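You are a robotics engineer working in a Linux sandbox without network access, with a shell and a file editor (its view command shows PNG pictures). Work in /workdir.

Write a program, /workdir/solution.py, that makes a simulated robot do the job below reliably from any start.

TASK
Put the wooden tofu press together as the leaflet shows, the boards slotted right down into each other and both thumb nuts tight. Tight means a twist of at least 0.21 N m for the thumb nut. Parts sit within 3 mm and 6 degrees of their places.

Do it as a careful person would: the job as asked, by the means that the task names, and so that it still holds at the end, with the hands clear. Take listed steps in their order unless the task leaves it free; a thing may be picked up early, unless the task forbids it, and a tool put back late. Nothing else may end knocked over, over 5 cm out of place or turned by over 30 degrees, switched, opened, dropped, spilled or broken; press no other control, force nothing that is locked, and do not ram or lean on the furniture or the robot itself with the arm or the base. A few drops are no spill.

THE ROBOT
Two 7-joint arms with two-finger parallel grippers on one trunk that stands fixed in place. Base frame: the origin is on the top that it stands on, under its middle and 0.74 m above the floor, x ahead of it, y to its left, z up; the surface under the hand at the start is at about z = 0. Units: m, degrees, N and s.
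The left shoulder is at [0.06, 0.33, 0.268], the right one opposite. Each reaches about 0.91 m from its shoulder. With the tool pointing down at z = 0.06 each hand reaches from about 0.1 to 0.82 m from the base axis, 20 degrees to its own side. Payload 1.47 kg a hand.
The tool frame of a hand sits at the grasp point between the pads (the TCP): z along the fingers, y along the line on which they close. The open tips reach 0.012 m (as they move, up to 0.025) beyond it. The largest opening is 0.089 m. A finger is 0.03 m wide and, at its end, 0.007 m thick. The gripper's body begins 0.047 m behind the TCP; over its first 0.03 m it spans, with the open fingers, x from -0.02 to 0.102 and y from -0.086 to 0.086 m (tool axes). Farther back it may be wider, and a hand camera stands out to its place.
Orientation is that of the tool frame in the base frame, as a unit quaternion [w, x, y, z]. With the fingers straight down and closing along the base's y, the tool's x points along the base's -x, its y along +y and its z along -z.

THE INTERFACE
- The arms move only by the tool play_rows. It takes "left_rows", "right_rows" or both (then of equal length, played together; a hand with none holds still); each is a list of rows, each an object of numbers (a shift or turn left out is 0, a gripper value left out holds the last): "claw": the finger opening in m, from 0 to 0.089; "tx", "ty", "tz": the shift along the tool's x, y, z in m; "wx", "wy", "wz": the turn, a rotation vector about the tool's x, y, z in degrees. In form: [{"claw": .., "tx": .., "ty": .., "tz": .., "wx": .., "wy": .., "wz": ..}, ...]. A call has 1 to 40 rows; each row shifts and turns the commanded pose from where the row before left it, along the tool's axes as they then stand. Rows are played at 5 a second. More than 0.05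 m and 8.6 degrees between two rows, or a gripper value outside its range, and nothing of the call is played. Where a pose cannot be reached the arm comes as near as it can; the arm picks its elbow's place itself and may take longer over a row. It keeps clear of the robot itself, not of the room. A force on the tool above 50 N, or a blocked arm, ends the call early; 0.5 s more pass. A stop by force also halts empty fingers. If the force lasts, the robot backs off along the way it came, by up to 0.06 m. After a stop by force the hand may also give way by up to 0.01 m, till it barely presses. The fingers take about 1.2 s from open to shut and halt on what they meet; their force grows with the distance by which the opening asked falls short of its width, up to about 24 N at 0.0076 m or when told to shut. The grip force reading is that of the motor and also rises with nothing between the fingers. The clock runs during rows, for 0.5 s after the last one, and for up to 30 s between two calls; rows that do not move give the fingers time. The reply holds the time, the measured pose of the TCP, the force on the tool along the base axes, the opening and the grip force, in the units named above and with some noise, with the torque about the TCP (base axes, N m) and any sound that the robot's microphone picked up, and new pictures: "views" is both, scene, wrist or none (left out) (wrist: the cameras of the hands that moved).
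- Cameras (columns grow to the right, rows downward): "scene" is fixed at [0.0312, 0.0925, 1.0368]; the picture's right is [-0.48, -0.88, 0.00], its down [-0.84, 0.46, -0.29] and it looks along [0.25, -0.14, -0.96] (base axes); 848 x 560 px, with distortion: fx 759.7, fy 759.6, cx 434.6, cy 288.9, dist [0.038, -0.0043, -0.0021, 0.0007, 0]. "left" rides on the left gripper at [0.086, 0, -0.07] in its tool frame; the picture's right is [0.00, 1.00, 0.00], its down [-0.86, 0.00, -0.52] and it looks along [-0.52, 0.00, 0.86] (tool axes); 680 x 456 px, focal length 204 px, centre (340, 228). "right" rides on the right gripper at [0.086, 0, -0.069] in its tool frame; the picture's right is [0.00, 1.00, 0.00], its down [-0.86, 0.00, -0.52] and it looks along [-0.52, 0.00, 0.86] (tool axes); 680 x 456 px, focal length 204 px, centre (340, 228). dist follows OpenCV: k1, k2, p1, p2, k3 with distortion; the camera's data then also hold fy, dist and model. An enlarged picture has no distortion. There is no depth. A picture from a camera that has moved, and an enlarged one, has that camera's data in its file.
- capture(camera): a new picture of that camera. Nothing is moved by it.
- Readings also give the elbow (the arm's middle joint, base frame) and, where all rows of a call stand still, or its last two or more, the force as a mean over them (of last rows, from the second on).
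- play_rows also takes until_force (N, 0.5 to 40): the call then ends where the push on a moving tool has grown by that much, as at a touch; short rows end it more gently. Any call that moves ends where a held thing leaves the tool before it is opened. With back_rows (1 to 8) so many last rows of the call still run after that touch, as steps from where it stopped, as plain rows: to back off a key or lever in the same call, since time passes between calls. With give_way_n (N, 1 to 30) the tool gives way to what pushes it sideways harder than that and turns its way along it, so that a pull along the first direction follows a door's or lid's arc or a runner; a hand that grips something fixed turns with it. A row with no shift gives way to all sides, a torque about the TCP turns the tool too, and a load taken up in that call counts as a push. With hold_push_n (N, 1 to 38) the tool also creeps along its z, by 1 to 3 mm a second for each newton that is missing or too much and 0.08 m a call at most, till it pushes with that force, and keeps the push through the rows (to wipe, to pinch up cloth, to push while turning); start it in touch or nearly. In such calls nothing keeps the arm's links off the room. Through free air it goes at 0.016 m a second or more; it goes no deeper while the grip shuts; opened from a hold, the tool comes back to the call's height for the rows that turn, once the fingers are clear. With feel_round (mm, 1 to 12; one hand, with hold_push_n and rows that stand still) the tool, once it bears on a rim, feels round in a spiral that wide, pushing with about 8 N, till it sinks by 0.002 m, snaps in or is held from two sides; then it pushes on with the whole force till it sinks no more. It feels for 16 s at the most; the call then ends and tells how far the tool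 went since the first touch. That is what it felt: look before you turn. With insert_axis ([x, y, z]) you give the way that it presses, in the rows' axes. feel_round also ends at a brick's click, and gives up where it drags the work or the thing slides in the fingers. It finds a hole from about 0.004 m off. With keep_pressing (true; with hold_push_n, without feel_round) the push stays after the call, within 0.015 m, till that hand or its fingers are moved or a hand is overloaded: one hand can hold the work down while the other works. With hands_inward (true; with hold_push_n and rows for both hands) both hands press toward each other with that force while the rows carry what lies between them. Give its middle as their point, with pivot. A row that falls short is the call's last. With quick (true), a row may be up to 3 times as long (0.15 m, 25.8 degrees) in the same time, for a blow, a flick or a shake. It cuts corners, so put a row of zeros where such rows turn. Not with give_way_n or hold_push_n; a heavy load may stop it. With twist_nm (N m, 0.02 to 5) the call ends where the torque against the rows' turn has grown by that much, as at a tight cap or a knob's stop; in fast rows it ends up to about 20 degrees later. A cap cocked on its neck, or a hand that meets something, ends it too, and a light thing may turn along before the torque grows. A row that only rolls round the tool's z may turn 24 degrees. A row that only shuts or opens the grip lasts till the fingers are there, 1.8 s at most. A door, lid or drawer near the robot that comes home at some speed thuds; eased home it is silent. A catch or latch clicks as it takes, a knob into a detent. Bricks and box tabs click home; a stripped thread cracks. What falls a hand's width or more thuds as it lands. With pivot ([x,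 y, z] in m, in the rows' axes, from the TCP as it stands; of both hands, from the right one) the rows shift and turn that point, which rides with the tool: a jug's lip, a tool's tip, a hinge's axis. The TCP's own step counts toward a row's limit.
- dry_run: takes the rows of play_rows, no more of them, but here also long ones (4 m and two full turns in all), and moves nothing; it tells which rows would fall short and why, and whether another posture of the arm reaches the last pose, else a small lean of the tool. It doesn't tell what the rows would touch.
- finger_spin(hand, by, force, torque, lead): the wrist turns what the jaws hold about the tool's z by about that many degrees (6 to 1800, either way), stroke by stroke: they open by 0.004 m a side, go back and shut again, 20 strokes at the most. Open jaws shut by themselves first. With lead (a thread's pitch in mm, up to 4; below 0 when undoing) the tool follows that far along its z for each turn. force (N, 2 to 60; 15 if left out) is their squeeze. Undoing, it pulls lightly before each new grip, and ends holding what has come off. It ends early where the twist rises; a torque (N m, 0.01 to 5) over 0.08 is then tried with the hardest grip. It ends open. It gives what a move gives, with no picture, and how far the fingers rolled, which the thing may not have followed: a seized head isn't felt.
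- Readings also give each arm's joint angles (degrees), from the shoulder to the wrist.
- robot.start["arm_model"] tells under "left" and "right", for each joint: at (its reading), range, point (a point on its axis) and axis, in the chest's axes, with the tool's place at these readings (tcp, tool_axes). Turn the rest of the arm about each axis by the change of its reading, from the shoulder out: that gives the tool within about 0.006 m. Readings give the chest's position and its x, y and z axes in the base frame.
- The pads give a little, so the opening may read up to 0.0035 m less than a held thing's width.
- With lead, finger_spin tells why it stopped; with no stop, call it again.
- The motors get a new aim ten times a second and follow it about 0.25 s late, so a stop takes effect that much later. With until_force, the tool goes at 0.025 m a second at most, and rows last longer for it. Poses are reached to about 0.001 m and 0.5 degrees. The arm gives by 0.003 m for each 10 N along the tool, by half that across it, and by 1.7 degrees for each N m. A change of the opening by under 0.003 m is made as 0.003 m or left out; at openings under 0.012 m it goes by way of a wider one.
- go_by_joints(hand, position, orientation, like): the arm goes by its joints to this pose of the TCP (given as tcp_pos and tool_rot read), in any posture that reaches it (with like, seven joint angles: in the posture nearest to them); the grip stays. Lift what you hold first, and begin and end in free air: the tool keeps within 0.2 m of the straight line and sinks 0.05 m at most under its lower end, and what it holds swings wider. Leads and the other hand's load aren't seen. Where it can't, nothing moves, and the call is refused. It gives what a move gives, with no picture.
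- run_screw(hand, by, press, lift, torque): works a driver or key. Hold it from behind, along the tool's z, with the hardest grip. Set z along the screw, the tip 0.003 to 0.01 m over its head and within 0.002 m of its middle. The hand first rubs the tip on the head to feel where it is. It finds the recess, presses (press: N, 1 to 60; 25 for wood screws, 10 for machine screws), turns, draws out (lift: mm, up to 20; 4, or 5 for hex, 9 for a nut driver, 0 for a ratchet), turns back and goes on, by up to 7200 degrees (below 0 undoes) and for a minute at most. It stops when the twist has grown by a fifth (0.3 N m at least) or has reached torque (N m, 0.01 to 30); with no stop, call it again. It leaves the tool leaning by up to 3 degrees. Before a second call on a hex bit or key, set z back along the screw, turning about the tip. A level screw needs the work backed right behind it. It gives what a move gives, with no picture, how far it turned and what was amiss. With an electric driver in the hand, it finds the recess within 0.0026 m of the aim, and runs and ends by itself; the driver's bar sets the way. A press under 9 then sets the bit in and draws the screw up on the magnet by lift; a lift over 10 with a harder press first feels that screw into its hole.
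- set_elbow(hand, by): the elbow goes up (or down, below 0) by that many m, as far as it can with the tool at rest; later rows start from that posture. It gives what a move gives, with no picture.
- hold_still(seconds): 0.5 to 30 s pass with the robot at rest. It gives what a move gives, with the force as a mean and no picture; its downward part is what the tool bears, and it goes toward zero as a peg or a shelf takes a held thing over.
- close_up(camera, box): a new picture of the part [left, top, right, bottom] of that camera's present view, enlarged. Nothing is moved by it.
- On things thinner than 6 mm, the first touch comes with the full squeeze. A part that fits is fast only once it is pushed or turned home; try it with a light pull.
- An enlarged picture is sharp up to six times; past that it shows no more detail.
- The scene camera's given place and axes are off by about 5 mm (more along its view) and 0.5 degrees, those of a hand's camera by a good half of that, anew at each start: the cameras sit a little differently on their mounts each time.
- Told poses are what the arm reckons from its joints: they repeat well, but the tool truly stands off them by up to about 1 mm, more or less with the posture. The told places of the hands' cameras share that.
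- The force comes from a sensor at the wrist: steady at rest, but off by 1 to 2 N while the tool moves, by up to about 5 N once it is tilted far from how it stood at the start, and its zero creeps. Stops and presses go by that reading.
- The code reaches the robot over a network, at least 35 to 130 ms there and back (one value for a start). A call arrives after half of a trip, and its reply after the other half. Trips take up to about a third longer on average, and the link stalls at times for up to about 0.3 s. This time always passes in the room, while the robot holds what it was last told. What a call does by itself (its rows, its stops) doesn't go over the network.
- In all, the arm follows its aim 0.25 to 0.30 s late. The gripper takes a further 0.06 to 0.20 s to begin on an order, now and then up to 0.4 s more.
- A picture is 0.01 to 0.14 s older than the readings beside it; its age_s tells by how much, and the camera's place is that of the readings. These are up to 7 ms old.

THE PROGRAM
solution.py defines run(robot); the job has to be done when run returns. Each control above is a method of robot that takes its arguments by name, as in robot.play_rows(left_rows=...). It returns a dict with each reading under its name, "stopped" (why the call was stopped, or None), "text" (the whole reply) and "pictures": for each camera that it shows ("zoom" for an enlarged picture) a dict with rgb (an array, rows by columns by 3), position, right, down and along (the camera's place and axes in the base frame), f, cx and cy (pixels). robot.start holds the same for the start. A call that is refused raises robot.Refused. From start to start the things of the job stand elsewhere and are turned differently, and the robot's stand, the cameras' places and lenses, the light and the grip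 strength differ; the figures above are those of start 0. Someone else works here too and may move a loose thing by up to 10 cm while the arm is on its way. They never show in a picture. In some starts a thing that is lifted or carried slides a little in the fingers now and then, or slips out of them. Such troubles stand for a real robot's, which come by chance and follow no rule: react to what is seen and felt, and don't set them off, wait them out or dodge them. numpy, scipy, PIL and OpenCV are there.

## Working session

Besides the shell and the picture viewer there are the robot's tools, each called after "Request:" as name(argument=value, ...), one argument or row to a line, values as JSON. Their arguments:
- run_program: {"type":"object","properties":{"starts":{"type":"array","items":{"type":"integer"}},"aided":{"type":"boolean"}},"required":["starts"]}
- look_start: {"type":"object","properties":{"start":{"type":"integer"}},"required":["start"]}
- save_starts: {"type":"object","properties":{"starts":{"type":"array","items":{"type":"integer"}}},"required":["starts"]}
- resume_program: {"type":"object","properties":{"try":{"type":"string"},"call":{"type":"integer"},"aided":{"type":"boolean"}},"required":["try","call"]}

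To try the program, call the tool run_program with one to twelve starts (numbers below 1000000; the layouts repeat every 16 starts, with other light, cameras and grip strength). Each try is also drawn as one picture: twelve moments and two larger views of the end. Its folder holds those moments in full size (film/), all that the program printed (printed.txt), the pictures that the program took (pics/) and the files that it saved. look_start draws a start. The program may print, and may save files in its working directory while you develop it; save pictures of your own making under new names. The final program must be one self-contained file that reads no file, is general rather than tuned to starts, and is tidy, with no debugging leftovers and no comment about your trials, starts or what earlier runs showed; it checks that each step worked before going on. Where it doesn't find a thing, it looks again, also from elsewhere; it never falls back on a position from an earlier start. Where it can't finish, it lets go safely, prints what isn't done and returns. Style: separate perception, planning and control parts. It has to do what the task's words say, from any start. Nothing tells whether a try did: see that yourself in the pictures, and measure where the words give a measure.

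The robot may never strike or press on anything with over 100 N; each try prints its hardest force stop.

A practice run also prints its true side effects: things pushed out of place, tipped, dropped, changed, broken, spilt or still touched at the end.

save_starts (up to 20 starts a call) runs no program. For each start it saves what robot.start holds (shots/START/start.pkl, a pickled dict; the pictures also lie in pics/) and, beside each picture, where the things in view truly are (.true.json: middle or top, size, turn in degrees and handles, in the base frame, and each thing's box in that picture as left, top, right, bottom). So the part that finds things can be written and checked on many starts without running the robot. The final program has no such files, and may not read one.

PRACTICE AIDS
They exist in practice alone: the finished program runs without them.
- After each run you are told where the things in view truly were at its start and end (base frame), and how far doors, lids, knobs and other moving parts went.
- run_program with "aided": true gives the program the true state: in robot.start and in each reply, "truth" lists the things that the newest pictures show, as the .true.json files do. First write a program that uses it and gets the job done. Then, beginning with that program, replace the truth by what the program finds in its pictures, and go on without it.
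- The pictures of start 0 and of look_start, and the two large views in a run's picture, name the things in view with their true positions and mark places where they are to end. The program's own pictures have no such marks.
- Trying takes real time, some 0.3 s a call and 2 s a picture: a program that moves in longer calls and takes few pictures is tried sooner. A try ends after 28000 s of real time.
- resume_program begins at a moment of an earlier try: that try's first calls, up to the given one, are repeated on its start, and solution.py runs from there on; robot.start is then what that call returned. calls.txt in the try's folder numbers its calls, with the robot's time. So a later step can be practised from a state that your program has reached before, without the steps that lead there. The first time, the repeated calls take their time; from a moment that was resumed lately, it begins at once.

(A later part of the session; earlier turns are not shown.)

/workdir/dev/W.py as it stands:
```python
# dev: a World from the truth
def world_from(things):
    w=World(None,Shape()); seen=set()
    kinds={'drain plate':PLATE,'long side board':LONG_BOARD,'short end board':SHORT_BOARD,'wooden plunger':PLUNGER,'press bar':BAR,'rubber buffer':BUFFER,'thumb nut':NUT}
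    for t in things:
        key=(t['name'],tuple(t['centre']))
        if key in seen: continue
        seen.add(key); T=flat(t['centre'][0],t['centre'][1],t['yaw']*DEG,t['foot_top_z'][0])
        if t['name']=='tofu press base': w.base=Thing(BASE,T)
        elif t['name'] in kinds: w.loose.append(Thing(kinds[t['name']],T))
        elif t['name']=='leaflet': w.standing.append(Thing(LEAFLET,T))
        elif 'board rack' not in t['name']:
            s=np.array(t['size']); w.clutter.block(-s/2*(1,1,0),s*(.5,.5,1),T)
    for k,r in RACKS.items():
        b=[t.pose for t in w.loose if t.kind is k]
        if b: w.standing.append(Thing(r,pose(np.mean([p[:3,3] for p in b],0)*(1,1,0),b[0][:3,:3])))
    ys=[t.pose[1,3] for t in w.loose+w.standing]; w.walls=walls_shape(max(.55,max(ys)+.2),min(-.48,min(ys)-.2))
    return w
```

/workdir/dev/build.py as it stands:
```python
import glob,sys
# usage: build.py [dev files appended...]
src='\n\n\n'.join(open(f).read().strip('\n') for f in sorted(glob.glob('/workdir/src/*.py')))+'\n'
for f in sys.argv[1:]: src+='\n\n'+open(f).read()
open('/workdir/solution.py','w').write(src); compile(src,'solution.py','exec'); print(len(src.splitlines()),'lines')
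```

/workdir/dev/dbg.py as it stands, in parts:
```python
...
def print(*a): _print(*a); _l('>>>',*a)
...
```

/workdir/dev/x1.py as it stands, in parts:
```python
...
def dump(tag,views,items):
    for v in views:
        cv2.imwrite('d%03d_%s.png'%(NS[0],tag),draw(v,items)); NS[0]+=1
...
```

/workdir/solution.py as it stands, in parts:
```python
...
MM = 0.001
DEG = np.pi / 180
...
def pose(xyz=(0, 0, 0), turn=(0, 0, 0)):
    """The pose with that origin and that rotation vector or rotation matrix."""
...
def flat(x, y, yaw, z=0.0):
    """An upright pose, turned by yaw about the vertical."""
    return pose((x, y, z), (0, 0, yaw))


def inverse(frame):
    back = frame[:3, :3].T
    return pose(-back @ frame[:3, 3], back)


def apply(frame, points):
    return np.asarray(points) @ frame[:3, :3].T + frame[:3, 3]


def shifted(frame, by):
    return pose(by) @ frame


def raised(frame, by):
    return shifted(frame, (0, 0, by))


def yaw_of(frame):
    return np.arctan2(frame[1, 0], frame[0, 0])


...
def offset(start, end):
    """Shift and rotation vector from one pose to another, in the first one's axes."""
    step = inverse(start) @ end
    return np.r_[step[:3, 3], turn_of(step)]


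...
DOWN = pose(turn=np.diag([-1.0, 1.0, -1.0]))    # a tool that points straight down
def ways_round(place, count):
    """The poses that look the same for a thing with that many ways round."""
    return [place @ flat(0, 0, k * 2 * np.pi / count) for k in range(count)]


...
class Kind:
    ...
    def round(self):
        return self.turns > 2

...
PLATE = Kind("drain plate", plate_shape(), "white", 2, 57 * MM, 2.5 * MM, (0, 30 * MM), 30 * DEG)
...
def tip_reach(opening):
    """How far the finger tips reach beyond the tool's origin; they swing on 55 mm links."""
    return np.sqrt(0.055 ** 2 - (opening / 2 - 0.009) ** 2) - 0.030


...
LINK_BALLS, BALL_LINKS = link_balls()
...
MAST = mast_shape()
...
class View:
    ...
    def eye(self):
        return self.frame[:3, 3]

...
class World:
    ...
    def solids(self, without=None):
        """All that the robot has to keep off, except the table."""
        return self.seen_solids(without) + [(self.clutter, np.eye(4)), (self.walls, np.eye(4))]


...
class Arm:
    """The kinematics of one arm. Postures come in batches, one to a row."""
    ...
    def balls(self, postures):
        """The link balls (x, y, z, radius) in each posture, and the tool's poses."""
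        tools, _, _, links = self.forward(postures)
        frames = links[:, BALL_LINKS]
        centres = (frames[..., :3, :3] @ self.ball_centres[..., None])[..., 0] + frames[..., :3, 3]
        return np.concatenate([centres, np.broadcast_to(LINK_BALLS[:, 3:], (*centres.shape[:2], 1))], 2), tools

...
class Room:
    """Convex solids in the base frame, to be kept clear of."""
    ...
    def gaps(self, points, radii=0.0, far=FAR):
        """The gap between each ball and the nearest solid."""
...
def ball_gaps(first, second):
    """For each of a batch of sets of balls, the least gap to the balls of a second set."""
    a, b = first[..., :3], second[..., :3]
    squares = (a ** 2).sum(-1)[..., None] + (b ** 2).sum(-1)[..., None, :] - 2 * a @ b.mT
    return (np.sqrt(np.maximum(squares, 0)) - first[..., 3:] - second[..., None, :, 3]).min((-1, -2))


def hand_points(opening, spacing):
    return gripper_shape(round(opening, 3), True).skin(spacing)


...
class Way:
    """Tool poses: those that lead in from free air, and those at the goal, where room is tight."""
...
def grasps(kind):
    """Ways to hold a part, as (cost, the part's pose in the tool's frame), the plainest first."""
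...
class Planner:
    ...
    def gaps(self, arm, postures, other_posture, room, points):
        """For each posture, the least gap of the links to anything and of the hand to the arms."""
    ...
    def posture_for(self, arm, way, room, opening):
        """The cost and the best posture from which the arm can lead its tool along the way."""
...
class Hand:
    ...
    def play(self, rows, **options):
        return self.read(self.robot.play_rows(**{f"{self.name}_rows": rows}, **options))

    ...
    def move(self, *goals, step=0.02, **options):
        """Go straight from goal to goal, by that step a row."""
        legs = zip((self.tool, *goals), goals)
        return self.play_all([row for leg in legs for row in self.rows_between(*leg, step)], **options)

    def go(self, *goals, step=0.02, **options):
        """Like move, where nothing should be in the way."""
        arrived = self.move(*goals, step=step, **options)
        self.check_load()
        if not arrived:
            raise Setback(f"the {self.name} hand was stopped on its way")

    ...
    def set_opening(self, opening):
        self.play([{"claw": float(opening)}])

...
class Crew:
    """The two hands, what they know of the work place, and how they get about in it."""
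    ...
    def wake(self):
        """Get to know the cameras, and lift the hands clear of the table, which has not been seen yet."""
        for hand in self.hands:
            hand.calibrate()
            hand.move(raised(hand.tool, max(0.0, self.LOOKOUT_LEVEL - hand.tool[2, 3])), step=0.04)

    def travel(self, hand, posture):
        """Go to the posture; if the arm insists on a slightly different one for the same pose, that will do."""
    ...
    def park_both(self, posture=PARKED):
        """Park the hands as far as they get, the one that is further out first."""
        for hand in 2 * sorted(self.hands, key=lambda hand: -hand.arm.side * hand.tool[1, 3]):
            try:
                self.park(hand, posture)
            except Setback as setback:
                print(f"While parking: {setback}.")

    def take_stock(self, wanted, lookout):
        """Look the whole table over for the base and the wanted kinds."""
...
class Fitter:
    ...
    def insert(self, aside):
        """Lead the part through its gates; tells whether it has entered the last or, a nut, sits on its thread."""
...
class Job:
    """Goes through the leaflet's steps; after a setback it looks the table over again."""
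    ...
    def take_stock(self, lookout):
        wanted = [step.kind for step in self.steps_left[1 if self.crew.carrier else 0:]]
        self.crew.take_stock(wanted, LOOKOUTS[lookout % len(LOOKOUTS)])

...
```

Request:
resume_program(
  try="runs/031_start58",
  call=36,
)

```text
start 58: the program ran to its end; ended at 88 s after 1 calls; force stops 0; side effects: none; picture: runs/032_start58/film.png
truly, at the start (base frame, m): tofu press base middle [0.204, 0.132, 0.067], turned -89.0 degrees; drain plate middle [0.171, 0.312, 0.006], turned -104.0 degrees; long side board middle [0.361, -0.032, 0.04], turned 177.0 degrees; short end board middle [0.2, -0.199, 0.035], turned -174.0 degrees; long side board middle [0.359, -0.073, 0.04], turned 177.0 degrees; short end board middle [0.204, -0.241, 0.035], turned -174.0 degrees; wooden plunger middle [0.385, 0.302, 0.029], turned -178.0 degrees; press bar middle [0.359, 0.12, 0.007], turned 96.0 degrees; rubber buffer middle [0.182, 0.435, 0.008], turned 172.0 degrees; rubber buffer middle [0.24, 0.397, 0.008], turned -65.0 degrees; thumb nut middle [0.157, -0.02, 0.009], turned 109.0 degrees; leaflet middle [0.586, 0.059, 0.133], turned -85.0 degrees; iron pot prong middle [0.345, 0.525, 0.044], turned -180.0 degrees; iron pot prong middle [0.345, 0.565, 0.044], turned -180.0 degrees; iron pot prong middle [0.345, 0.605, 0.044], turned -180.0 degrees; iron pot prong middle [0.345, 0.645, 0.044], turned -180.0 degrees
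truly, at the end (base frame, m): tofu press base middle [0.204, 0.132, 0.067], turned -89.0 degrees; drain plate middle [0.171, 0.312, 0.006], turned -104.0 degrees; long side board middle [0.361, -0.032, 0.04], turned 177.0 degrees; short end board middle [0.2, -0.199, 0.035], turned -174.0 degrees; long side board middle [0.359, -0.073, 0.04], turned 177.0 degrees; short end board middle [0.204, -0.241, 0.035], turned -174.0 degrees; wooden plunger middle [0.385, 0.302, 0.029], turned -178.0 degrees; press bar middle [0.359, 0.12, 0.007], turned 96.0 degrees; rubber buffer middle [0.182, 0.435, 0.008], turned 172.0 degrees; rubber buffer middle [0.24, 0.397, 0.008], turned -65.0 degrees; thumb nut middle [0.157, -0.02, 0.009], turned 109.0 degrees; thumb nut middle [0.107, -0.082, 0.009], turned 98.0 degrees; burner cap middle [0.215, 0.545, 0.008], turned 90.0 degrees; iron pot prong middle [0.345, 0.525, 0.044], turned -180.0 degrees; iron pot prong middle [0.345, 0.565, 0.044], turned -180.0 degrees; support rack middle [0.325, 0.585, 0.012], turned -90.0 degrees
left_tcp_pos [0.1851, 0.3684, 0.0858]
left_tool_rot [0.159, 0.761, 0.595, -0.204]
left_joint angles [77.4, 69.9, -115.1, 168.9, 53.5, 103.8, -16.1]
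time_s: 88.2
left_tcp_pos: [0.1851, 0.3684, 0.0858]
left_tool_rot: [0.159, 0.761, 0.595, -0.204]
left_force: [0.1, 0.1, -0.1]
left_wrist_torque: [-0.05, 0.02, -0.02]
left_gripper_width: 0.0707
left_gripper_force: 0.1
left_joint angles: [77.4, 69.9, -115.1, 168.9, 53.5, 103.8, -16.1]
left_elbow: [0.165, 0.0791, 0.3899]
left hand out of reach, approached as far as the arm can: row 4 (row 4: the arm would meet the robot
{'stopped': None, 'text': "left hand would fall short: row 1, 2, 3, 4, 5, 6 (row 1: the arm would meet the robot's body; short by 0.01 m and 0.0 degrees; no clear posture reaches the last pose from here)"}
```

```bash
cd /workdir && python3 dev/build.py && cat > dev/t.py <<'E'
import sys,pickle; sys.path.insert(0,'/workdir')
from solution import *
s=pickle.load(open('shots/10/start.pkl','rb')); chest=pose(s['chest position'])
arm=Arm(s['arm_model']['left'],chest)
q=np.radians([[77.4, 69.9, -115.1, 168.9, 53.5, 103.8, -16.1]])
b,t=arm.balls(q); b=b[0]; print(t[0].round(3))
for hi in (4,5,6):
  print(hi,[round(float(ball_gaps(b[None,BALL_LINKS==hi],b[BALL_LINKS==lo])[0])*1e3) for lo in (0,1,2)])
h=apply(t[0],hand_points(0.071,0.008)); h4=np.c_[h,0*h[:,0]]
print('hand',[round(float(ball_gaps(h4[None],b[BALL_LINKS==lo])[0])*1e3) for lo in (0,1,2,3)], 'radial',np.hypot(*(h[:,:2]-(.06,.33)).T).min())
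E
python3 dev/t.py; cat dev/S.py; ls runs/031_start63/pics | sed -n '1,6p;60,64p'
```

```text
2036 lines
[[ 0.21   0.97  -0.121  0.185]
 [ 0.84  -0.242 -0.486  0.368]
 [-0.5    0.    -0.866  0.086]
 [ 0.     0.     0.     1.   ]]
4 [241, 160, 83]
5 [147, 49, 65]
6 [110, 79, 116]
hand [31, 48, 115, 174] radial 0.08035075692036098
exec(open('/workdir/dev/L.py').read()); exec(open('/workdir/dev/W.py').read())
def survey_data(i):
    return pickle.load(open(glob.glob(f'/workdir/runs/02[12]_start{32+i}/survey.pkl')[0],'rb'))
def tiles(d,h): return [View(p,f) for p,f in d[h]['pics'][1:]]
def full_truth(i):
    T=truth(i); d=survey_data(i)
    for t in d['truth']:
        if not any(t['name']==u['name'] and np.linalg.norm(np.subtract(t['centre'],u['centre']))<.004 for u in T): T.append(t)
    extra={5:('rubber buffer',[.087,.208,.008],27),9:('thumb nut',[.116,-.436,.009],103),14:('thumb nut',[.095,-.249,.009],70)}
    if i in extra:
        n,c,y=extra[i]
        if not any(np.linalg.norm(np.subtract(c,u['centre']))<.004 for u in T): T.append(dict(name=n,centre=c,yaw=y,foot_top_z=[0,0]))
    return T
def scan(i):
    d=survey_data(i); s=d['start']; chest=pose(s['chest position'])
    arms={h:Arm(s['arm_model'][h],chest) for h in('left','right')}
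    balls=np.vstack([arms[h].balls(d[h]['posture'][None])[0][0][BALL_LINKS<=4] for h in arms])
    wide=[];til=[]
    for h in arms:
        vs=[View(p,f).cover([(gripper_shape(round(d[h]['opening'],3)),d[h]['tool']),(MAST,np.eye(4))],balls) for p,f in d[h]['pics']]
        wide.append(vs[0]); til+=vs[1:]
    return wide,til
000_left.json
000_left.png
000_right.json
000_right.png
000_scene.json
000_scene.png
064_left.png
065_zoom.json
065_zoom.png
066_zoom.json
066_zoom.png
```

```bash
cd /workdir && python3 dev/build.py && cat >> solution.py <<'E'
def run(robot):
    import pickle,re
    crew=Crew(robot); crew.wake(); crew.park_both(); hand=crew.hands[0]
    hand.set_opening(0.071)
    rng=np.random.default_rng(0); out=[]
    def ask(goal):
        w=offset(hand.tool,goal); row=dict(zip(("tx","ty","tz","wx","wy","wz"),np.r_[w[:3],w[3:]/DEG].tolist()))
        return robot.dry_run(left_rows=[row])['text']
    plate=flat(.171,.312,-104*DEG)
    for c,held in grasps(replace(PLATE,span=(0,45*MM),lean=40*DEG)):
        t=inverse(held); lean=round(offset(DOWN,t)[4]/DEG); x=round(apply(t,(0,0,tip_reach(PLATE.width)))[0]/MM)
        if lean%20==0 and rng.random()<.45:
            for part in ways_round(plate,2): out.append((part@t,ask(part@t),'plate',lean,x))
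    for k in range(260):
        centre,r=((.06,.33),rng.uniform(.07,.19)) if k<150 else ((0,0),rng.uniform(.06,.18)); a=rng.uniform(-2,2)
        goal=flat(centre[0]+r*np.cos(a),centre[1]+r*np.sin(a),rng.uniform(-np.pi,np.pi),rng.choice([.025,.06,.1,.15]))@DOWN@pose(turn=(0,rng.uniform(-.4,.4),0))
        out.append((goal,ask(goal),'ped' if k<150 else 'mast',0,0))
    pickle.dump(out,open('probe.pkl','wb'))
    for t,n in Counter(re.sub(r'[-\d.]+','#',o[1]) for o in out).most_common(8): print(n,t[:260])
E
```

```text
2036 lines
```

Request:
run_program(
  starts=[58],
  aided=true,
)

```text
start 58: the program ran to its end; ended at 40 s after 347 calls; force stops 0; side effects: none; picture: runs/033_start58/film.png
truly, at the start (base frame, m): tofu press base middle [0.204, 0.132, 0.067], turned -89.0 degrees; drain plate middle [0.171, 0.312, 0.006], turned -104.0 degrees; long side board middle [0.361, -0.032, 0.04], turned 177.0 degrees; short end board middle [0.2, -0.199, 0.035], turned -174.0 degrees; long side board middle [0.359, -0.073, 0.04], turned 177.0 degrees; short end board middle [0.204, -0.241, 0.035], turned -174.0 degrees; wooden plunger middle [0.385, 0.302, 0.029], turned -178.0 degrees; press bar middle [0.359, 0.12, 0.007], turned 96.0 degrees; rubber buffer middle [0.182, 0.435, 0.008], turned 172.0 degrees; rubber buffer middle [0.24, 0.397, 0.008], turned -65.0 degrees; thumb nut middle [0.157, -0.02, 0.009], turned 109.0 degrees; leaflet middle [0.586, 0.059, 0.133], turned -85.0 degrees; iron pot prong middle [0.345, 0.525, 0.044], turned -180.0 degrees; iron pot prong middle [0.345, 0.565, 0.044], turned -180.0 degrees; iron pot prong middle [0.345, 0.605, 0.044], turned -180.0 degrees; iron pot prong middle [0.345,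 0.645, 0.044], turned -180.0 degrees
truly, at the end (base frame, m): tofu press base middle [0.204, 0.132, 0.067], turned -89.0 degrees; drain plate middle [0.171, 0.312, 0.006], turned -104.0 degrees; long side board middle [0.361, -0.032, 0.04], turned 177.0 degrees; short end board middle [0.2, -0.199, 0.035], turned -174.0 degrees; long side board middle [0.359, -0.073, 0.04], turned 177.0 degrees; short end board middle [0.204, -0.241, 0.035], turned -174.0 degrees; wooden plunger middle [0.385, 0.302, 0.029], turned -178.0 degrees; press bar middle [0.359, 0.12, 0.007], turned 96.0 degrees; rubber buffer middle [0.182, 0.435, 0.008], turned 172.0 degrees; rubber buffer middle [0.24, 0.397, 0.008], turned -65.0 degrees; thumb nut middle [0.157, -0.02, 0.009], turned 109.0 degrees; thumb nut middle [0.107, -0.082, 0.009], turned 98.0 degrees
127 left hand would fall short: row # (row #: the arm would meet the robot's body; short by # m and # degrees; no clear posture reaches the last pose from here)
110 every row is in reach
45 left hand would fall short: row # (row #: the arm would meet the robot's body; short by # m and # degrees; no clear posture reaches the last pose from here; it does with the tool turned by [#, #, #] degrees about the base axes)
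31 left hand would fall short: row # (row #: the arm would meet the robot's body; short by # m and # degrees; another posture of the arm reaches the last pose)
11 left hand would fall short: row # (row #: joint #, # at its end (# is at the shoulder); short by # m and # degrees; another posture of the arm reaches the last pose)
5 left hand would fall short: row # (row #: joint #, # at its end (# is at the shoulder); short by # m and # degrees; no clear posture reaches the last pose from here)
5 left hand would fall short: row # (row #: joint #, # at its end (# is at the shoulder); short by # m and # degrees; no clear posture reaches the last pose from here; it does with the tool turned by [#, #, #] degrees about the base axes)
1 left hand would fall short: row # (row #: joint # at its end (# is at the shoulder); short by # m and # degrees; no clear posture reaches the last pose from here; it does with the tool turned by [#, #, #] degrees about the base axes)
```

```bash
cd /workdir && python3 dev/build.py >/dev/null && cat > dev/t.py <<'E'
import sys,pickle; sys.path.insert(0,'/workdir')
from solution import *
out=pickle.load(open('runs/033_start58/probe.pkl','rb'))
ok=lambda t:'every row' in t or 'another posture' in t
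P=hand_points(0.071,0.005)
def f(g):
    h=apply(g,P); r=np.hypot(*(h[:,:2]-(.06,.33)).T)
    return r.min(), h[r.argmin(),2], P[r.argmin()]
print('plate',[(o[3],o[4],round(f(o[0])[0]*1e3),int(ok(o[1]))) for o in out if o[2]=='plate' and f(o[0])[0]>.06])
rows=sorted([(round(f(o[0])[0]*1e3),int(ok(o[1])),round(f(o[0])[1]*1e3),(f(o[0])[2]*1e3).round().astype(int).tolist()) for o in out if o[2]=='ped'])
print('ok',[(r[0],r[2],r[3]) for r in rows if r[1]][:10]); print('bad',[(r[0],r[2],r[3]) for r in rows if not r[1]][-12:])
room=Room([(MAST,np.eye(4))])
rows=sorted([(round(room.gaps(apply(o[0],P),far=.1).min()*1e3),int(ok(o[1]))) for o in out if o[2]=='mast'])
print('mast ok',[r[0] for r in rows if r[1]][:14],'bad',[r[0] for r in rows if not r[1]][-14:])
E
python3 dev/t.py
```

```text
plate [(-20, -30, 62, 0), (20, 30, 62, 0), (-40, -9, 61, 0), (40, 9, 61, 0), (20, 35, 66, 0), (-40, -19, 68, 0)]
ok [(63, 119, [-38, 40, -90]), (64, 320, [-13, 66, -178]), (66, 132, [112, 13, -87]), (66, 206, [12, -81, -55]), (69, 168, [112, -13, -87]), (72, 208, [25, -56, -150]), (73, 116, [-12, 81, -55]), (75, 49, [-15, 43, 18]), (75, 123, [112, -13, -87]), (76, 80, [12, 81, -55])]
bad [(52, 206, [12, -81, -55]), (55, 212, [112, -13, -87]), (57, 206, [-12, 81, -55]), (58, 76, [2, -81, -55]), (60, 93, [12, -68, -31]), (61, 144, [-15, 48, 10]), (61, 152, [12, -81, -55]), (63, 302, [-38, 40, -160]), (69, 80, [7, 81, -55]), (69, 205, [-38, -40, -160]), (70, 47, [-15, 43, 18]), (74, 141, [-57, -16, -125])]
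mast ok [-12, -12, -12, -12, -12, -12, -11, -11, -11, -11, -10, -9, -8, -7] bad [-16, -16, -15, -14, -12, -12, -12, -11, -9, -9, -8, -4, 54, 68]
```

```bash
cd /workdir && cat > dev/t.py <<'E'
import sys,pickle; sys.path.insert(0,'/workdir')
from solution import *
plate=flat(.171,.312,-104*DEG)
for op in (.071,.065):
  P=hand_points(op,0.005); out=[]
  for c,held in grasps(replace(PLATE,span=(30*MM,45*MM),lean=50*DEG)):
    t=inverse(held); lean=round(offset(DOWN,t)[4]/DEG); x=round(t[0,3]/MM)
    for part in ways_round(plate,2):
        h=apply(part@t,P); r=np.hypot(*(h[:,:2]-(.06,.33)).T).min()
        if r>.070 and lean%10==0: out.append((lean,x,round(r*1e3)))
  print(op,out)
E
python3 dev/t.py
```

```text
0.071 [(-20, -47, 70), (20, 47, 70), (-30, -44, 72), (30, 44, 72), (-30, -49, 75), (30, 49, 75), (-40, -43, 72), (40, 43, 72), (-40, -48, 75), (40, 48, 75), (-50, -41, 72), (50, 41, 72), (-40, -53, 77), (40, 53, 77), (-50, -46, 74), (50, 46, 74), (-50, -51, 77), (50, 51, 77), (-50, -56, 80), (-50, -56, 70), (50, 56, 70), (50, 56, 80)]
0.065 [(-20, -47, 71), (20, 47, 71), (-30, -39, 72), (30, 39, 72), (-30, -44, 75), (30, 44, 75), (-40, -38, 72), (40, 38, 72), (-30, -49, 77), (30, 49, 77), (-40, -43, 74), (40, 43, 74), (-40, -48, 77), (40, 48, 77), (-50, -41, 74), (50, 41, 74), (-40, -53, 79), (-40, -53, 70), (40, 53, 70), (40, 53, 79), (-50, -46, 76), (50, 46, 76), (-50, -51, 79), (-50, -51, 71), (50, 51, 71), (50, 51, 79), (-50, -56, 81), (-50, -56, 72), (50, 56, 72), (50, 56, 81)]
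```

```bash
cd /workdir && python3 dev/build.py && cat >> solution.py <<'E'
def run(robot):
    np.set_printoptions(precision=1,suppress=True)
    job=Job(robot); crew=job.crew; crew.wake(); job.take_stock(0); hand=crew.hands[0]; w=job.world
    th=[t for t in w.loose if t.kind is PLATE][0]
    hand.set_opening(0.0)
    best=None
    for yaw in (0,np.pi):
      for lean in (-25,-15,15,25):
        tool=flat(0,0,yaw_of(th.pose)+np.pi/2+yaw)@DOWN@pose(turn=(0,lean*DEG,0))
        pts=apply(tool,hand_points(0.0,3*MM)); tip=pts[pts[:,2]<pts[:,2].min()+MM].mean(0)
        tool=shifted(tool,apply(th.pose,(0,0,.012))-tip)
        r=np.hypot(*(apply(tool,hand_points(0.0,5*MM))[:,:2]-(.06,.33)).T).min()
        c,q=job.planner.posture_for(hand.arm,Way([raised(tool,.15),raised(tool,.02)],[tool]),Room(w.solids(th)),0.0)
        if r>.08 and c<(best[0] if best else 99): best=(c,q,tool,r,lean)
    c,q,tool,r,lean=best; print(c,r,lean)
    crew.travel(hand,q); hand.go(raised(tool,.01))
    def where(): return [np.array(t['centre'])*1e3 for t in robot.capture(camera='left')['truth'] if t['name']=='drain plate']
    for push in (3,6):
        hand.move(raised(hand.tool,-.015),step=.002,until_force=2); print('touch',hand.tool[:3,3]*1e3,where())
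        hand.play([{}]*5,hold_push_n=push)
        hand.move(shifted(hand.tool,(.025,0,0)),step=.002,hold_push_n=push); print(push,hand.tool[:3,3]*1e3,hand.force,where(),hand.stopped)
        hand.move(raised(hand.tool,.01))
E
```

```text
2036 lines
```

Request:
run_program(
  starts=[58],
  aided=true,
)

```text
start 58: the program ran to its end; ended at 52 s after 36 calls; force stops 0; side effects: none; picture: runs/034_start58/film.png
truly, at the start (base frame, m): tofu press base middle [0.204, 0.132, 0.067], turned -89.0 degrees; drain plate middle [0.171, 0.312, 0.006], turned -104.0 degrees; long side board middle [0.361, -0.032, 0.04], turned 177.0 degrees; short end board middle [0.2, -0.199, 0.035], turned -174.0 degrees; long side board middle [0.359, -0.073, 0.04], turned 177.0 degrees; short end board middle [0.204, -0.241, 0.035], turned -174.0 degrees; wooden plunger middle [0.385, 0.302, 0.029], turned -178.0 degrees; press bar middle [0.359, 0.12, 0.007], turned 96.0 degrees; rubber buffer middle [0.182, 0.435, 0.008], turned 172.0 degrees; rubber buffer middle [0.24, 0.397, 0.008], turned -65.0 degrees; thumb nut middle [0.157, -0.02, 0.009], turned 109.0 degrees; leaflet middle [0.586, 0.059, 0.133], turned -85.0 degrees; iron pot prong middle [0.345, 0.525, 0.044], turned -180.0 degrees; iron pot prong middle [0.345, 0.565, 0.044], turned -180.0 degrees; iron pot prong middle [0.345, 0.605, 0.044], turned -180.0 degrees; iron pot prong middle [0.345, 0.645, 0.044], turned -180.0 degrees
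truly, at the end (base frame, m): tofu press base middle [0.204, 0.132, 0.067], turned -89.0 degrees; drain plate middle [0.181, 0.313, 0.006], turned -104.0 degrees; long side board middle [0.361, -0.032, 0.04], turned 177.0 degrees; short end board middle [0.2, -0.199, 0.035], turned -174.0 degrees; long side board middle [0.359, -0.073, 0.04], turned 177.0 degrees; short end board middle [0.204, -0.241, 0.035], turned -174.0 degrees; wooden plunger middle [0.385, 0.302, 0.029], turned -178.0 degrees; press bar middle [0.359, 0.12, 0.007], turned 96.0 degrees; rubber buffer middle [0.182, 0.435, 0.008], turned 172.0 degrees; rubber buffer middle [0.24, 0.397, 0.008], turned -65.0 degrees; thumb nut middle [0.157, -0.02, 0.009], turned 109.0 degrees; thumb nut middle [0.107, -0.082, 0.009], turned 98.0 degrees; burner cap middle [0.215, 0.545, 0.008], turned 90.0 degrees; iron pot prong middle [0.345, 0.525, 0.044], turned -180.0 degrees; iron pot prong middle [0.345, 0.565, 0.044], turned -180.0 degrees; support rack middle [0.325, 0.585, 0.012], turned -90.0 degrees
1.192002465058501 0.08448566625878043 -25
touch [167.  311.7  88.4] [array([171., 312.,   6.])]
3 [184.7 313.9  71.3] [ 0.1  0.3 -0.1] [array([171., 312.,   6.])] None
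touch [184.6 313.6  66.9] [array([171., 312.,   6.])]
6 [197.6 317.9  40.3] [-2.1 -0.3  8.4] [array([181., 313.,   6.])] None
```

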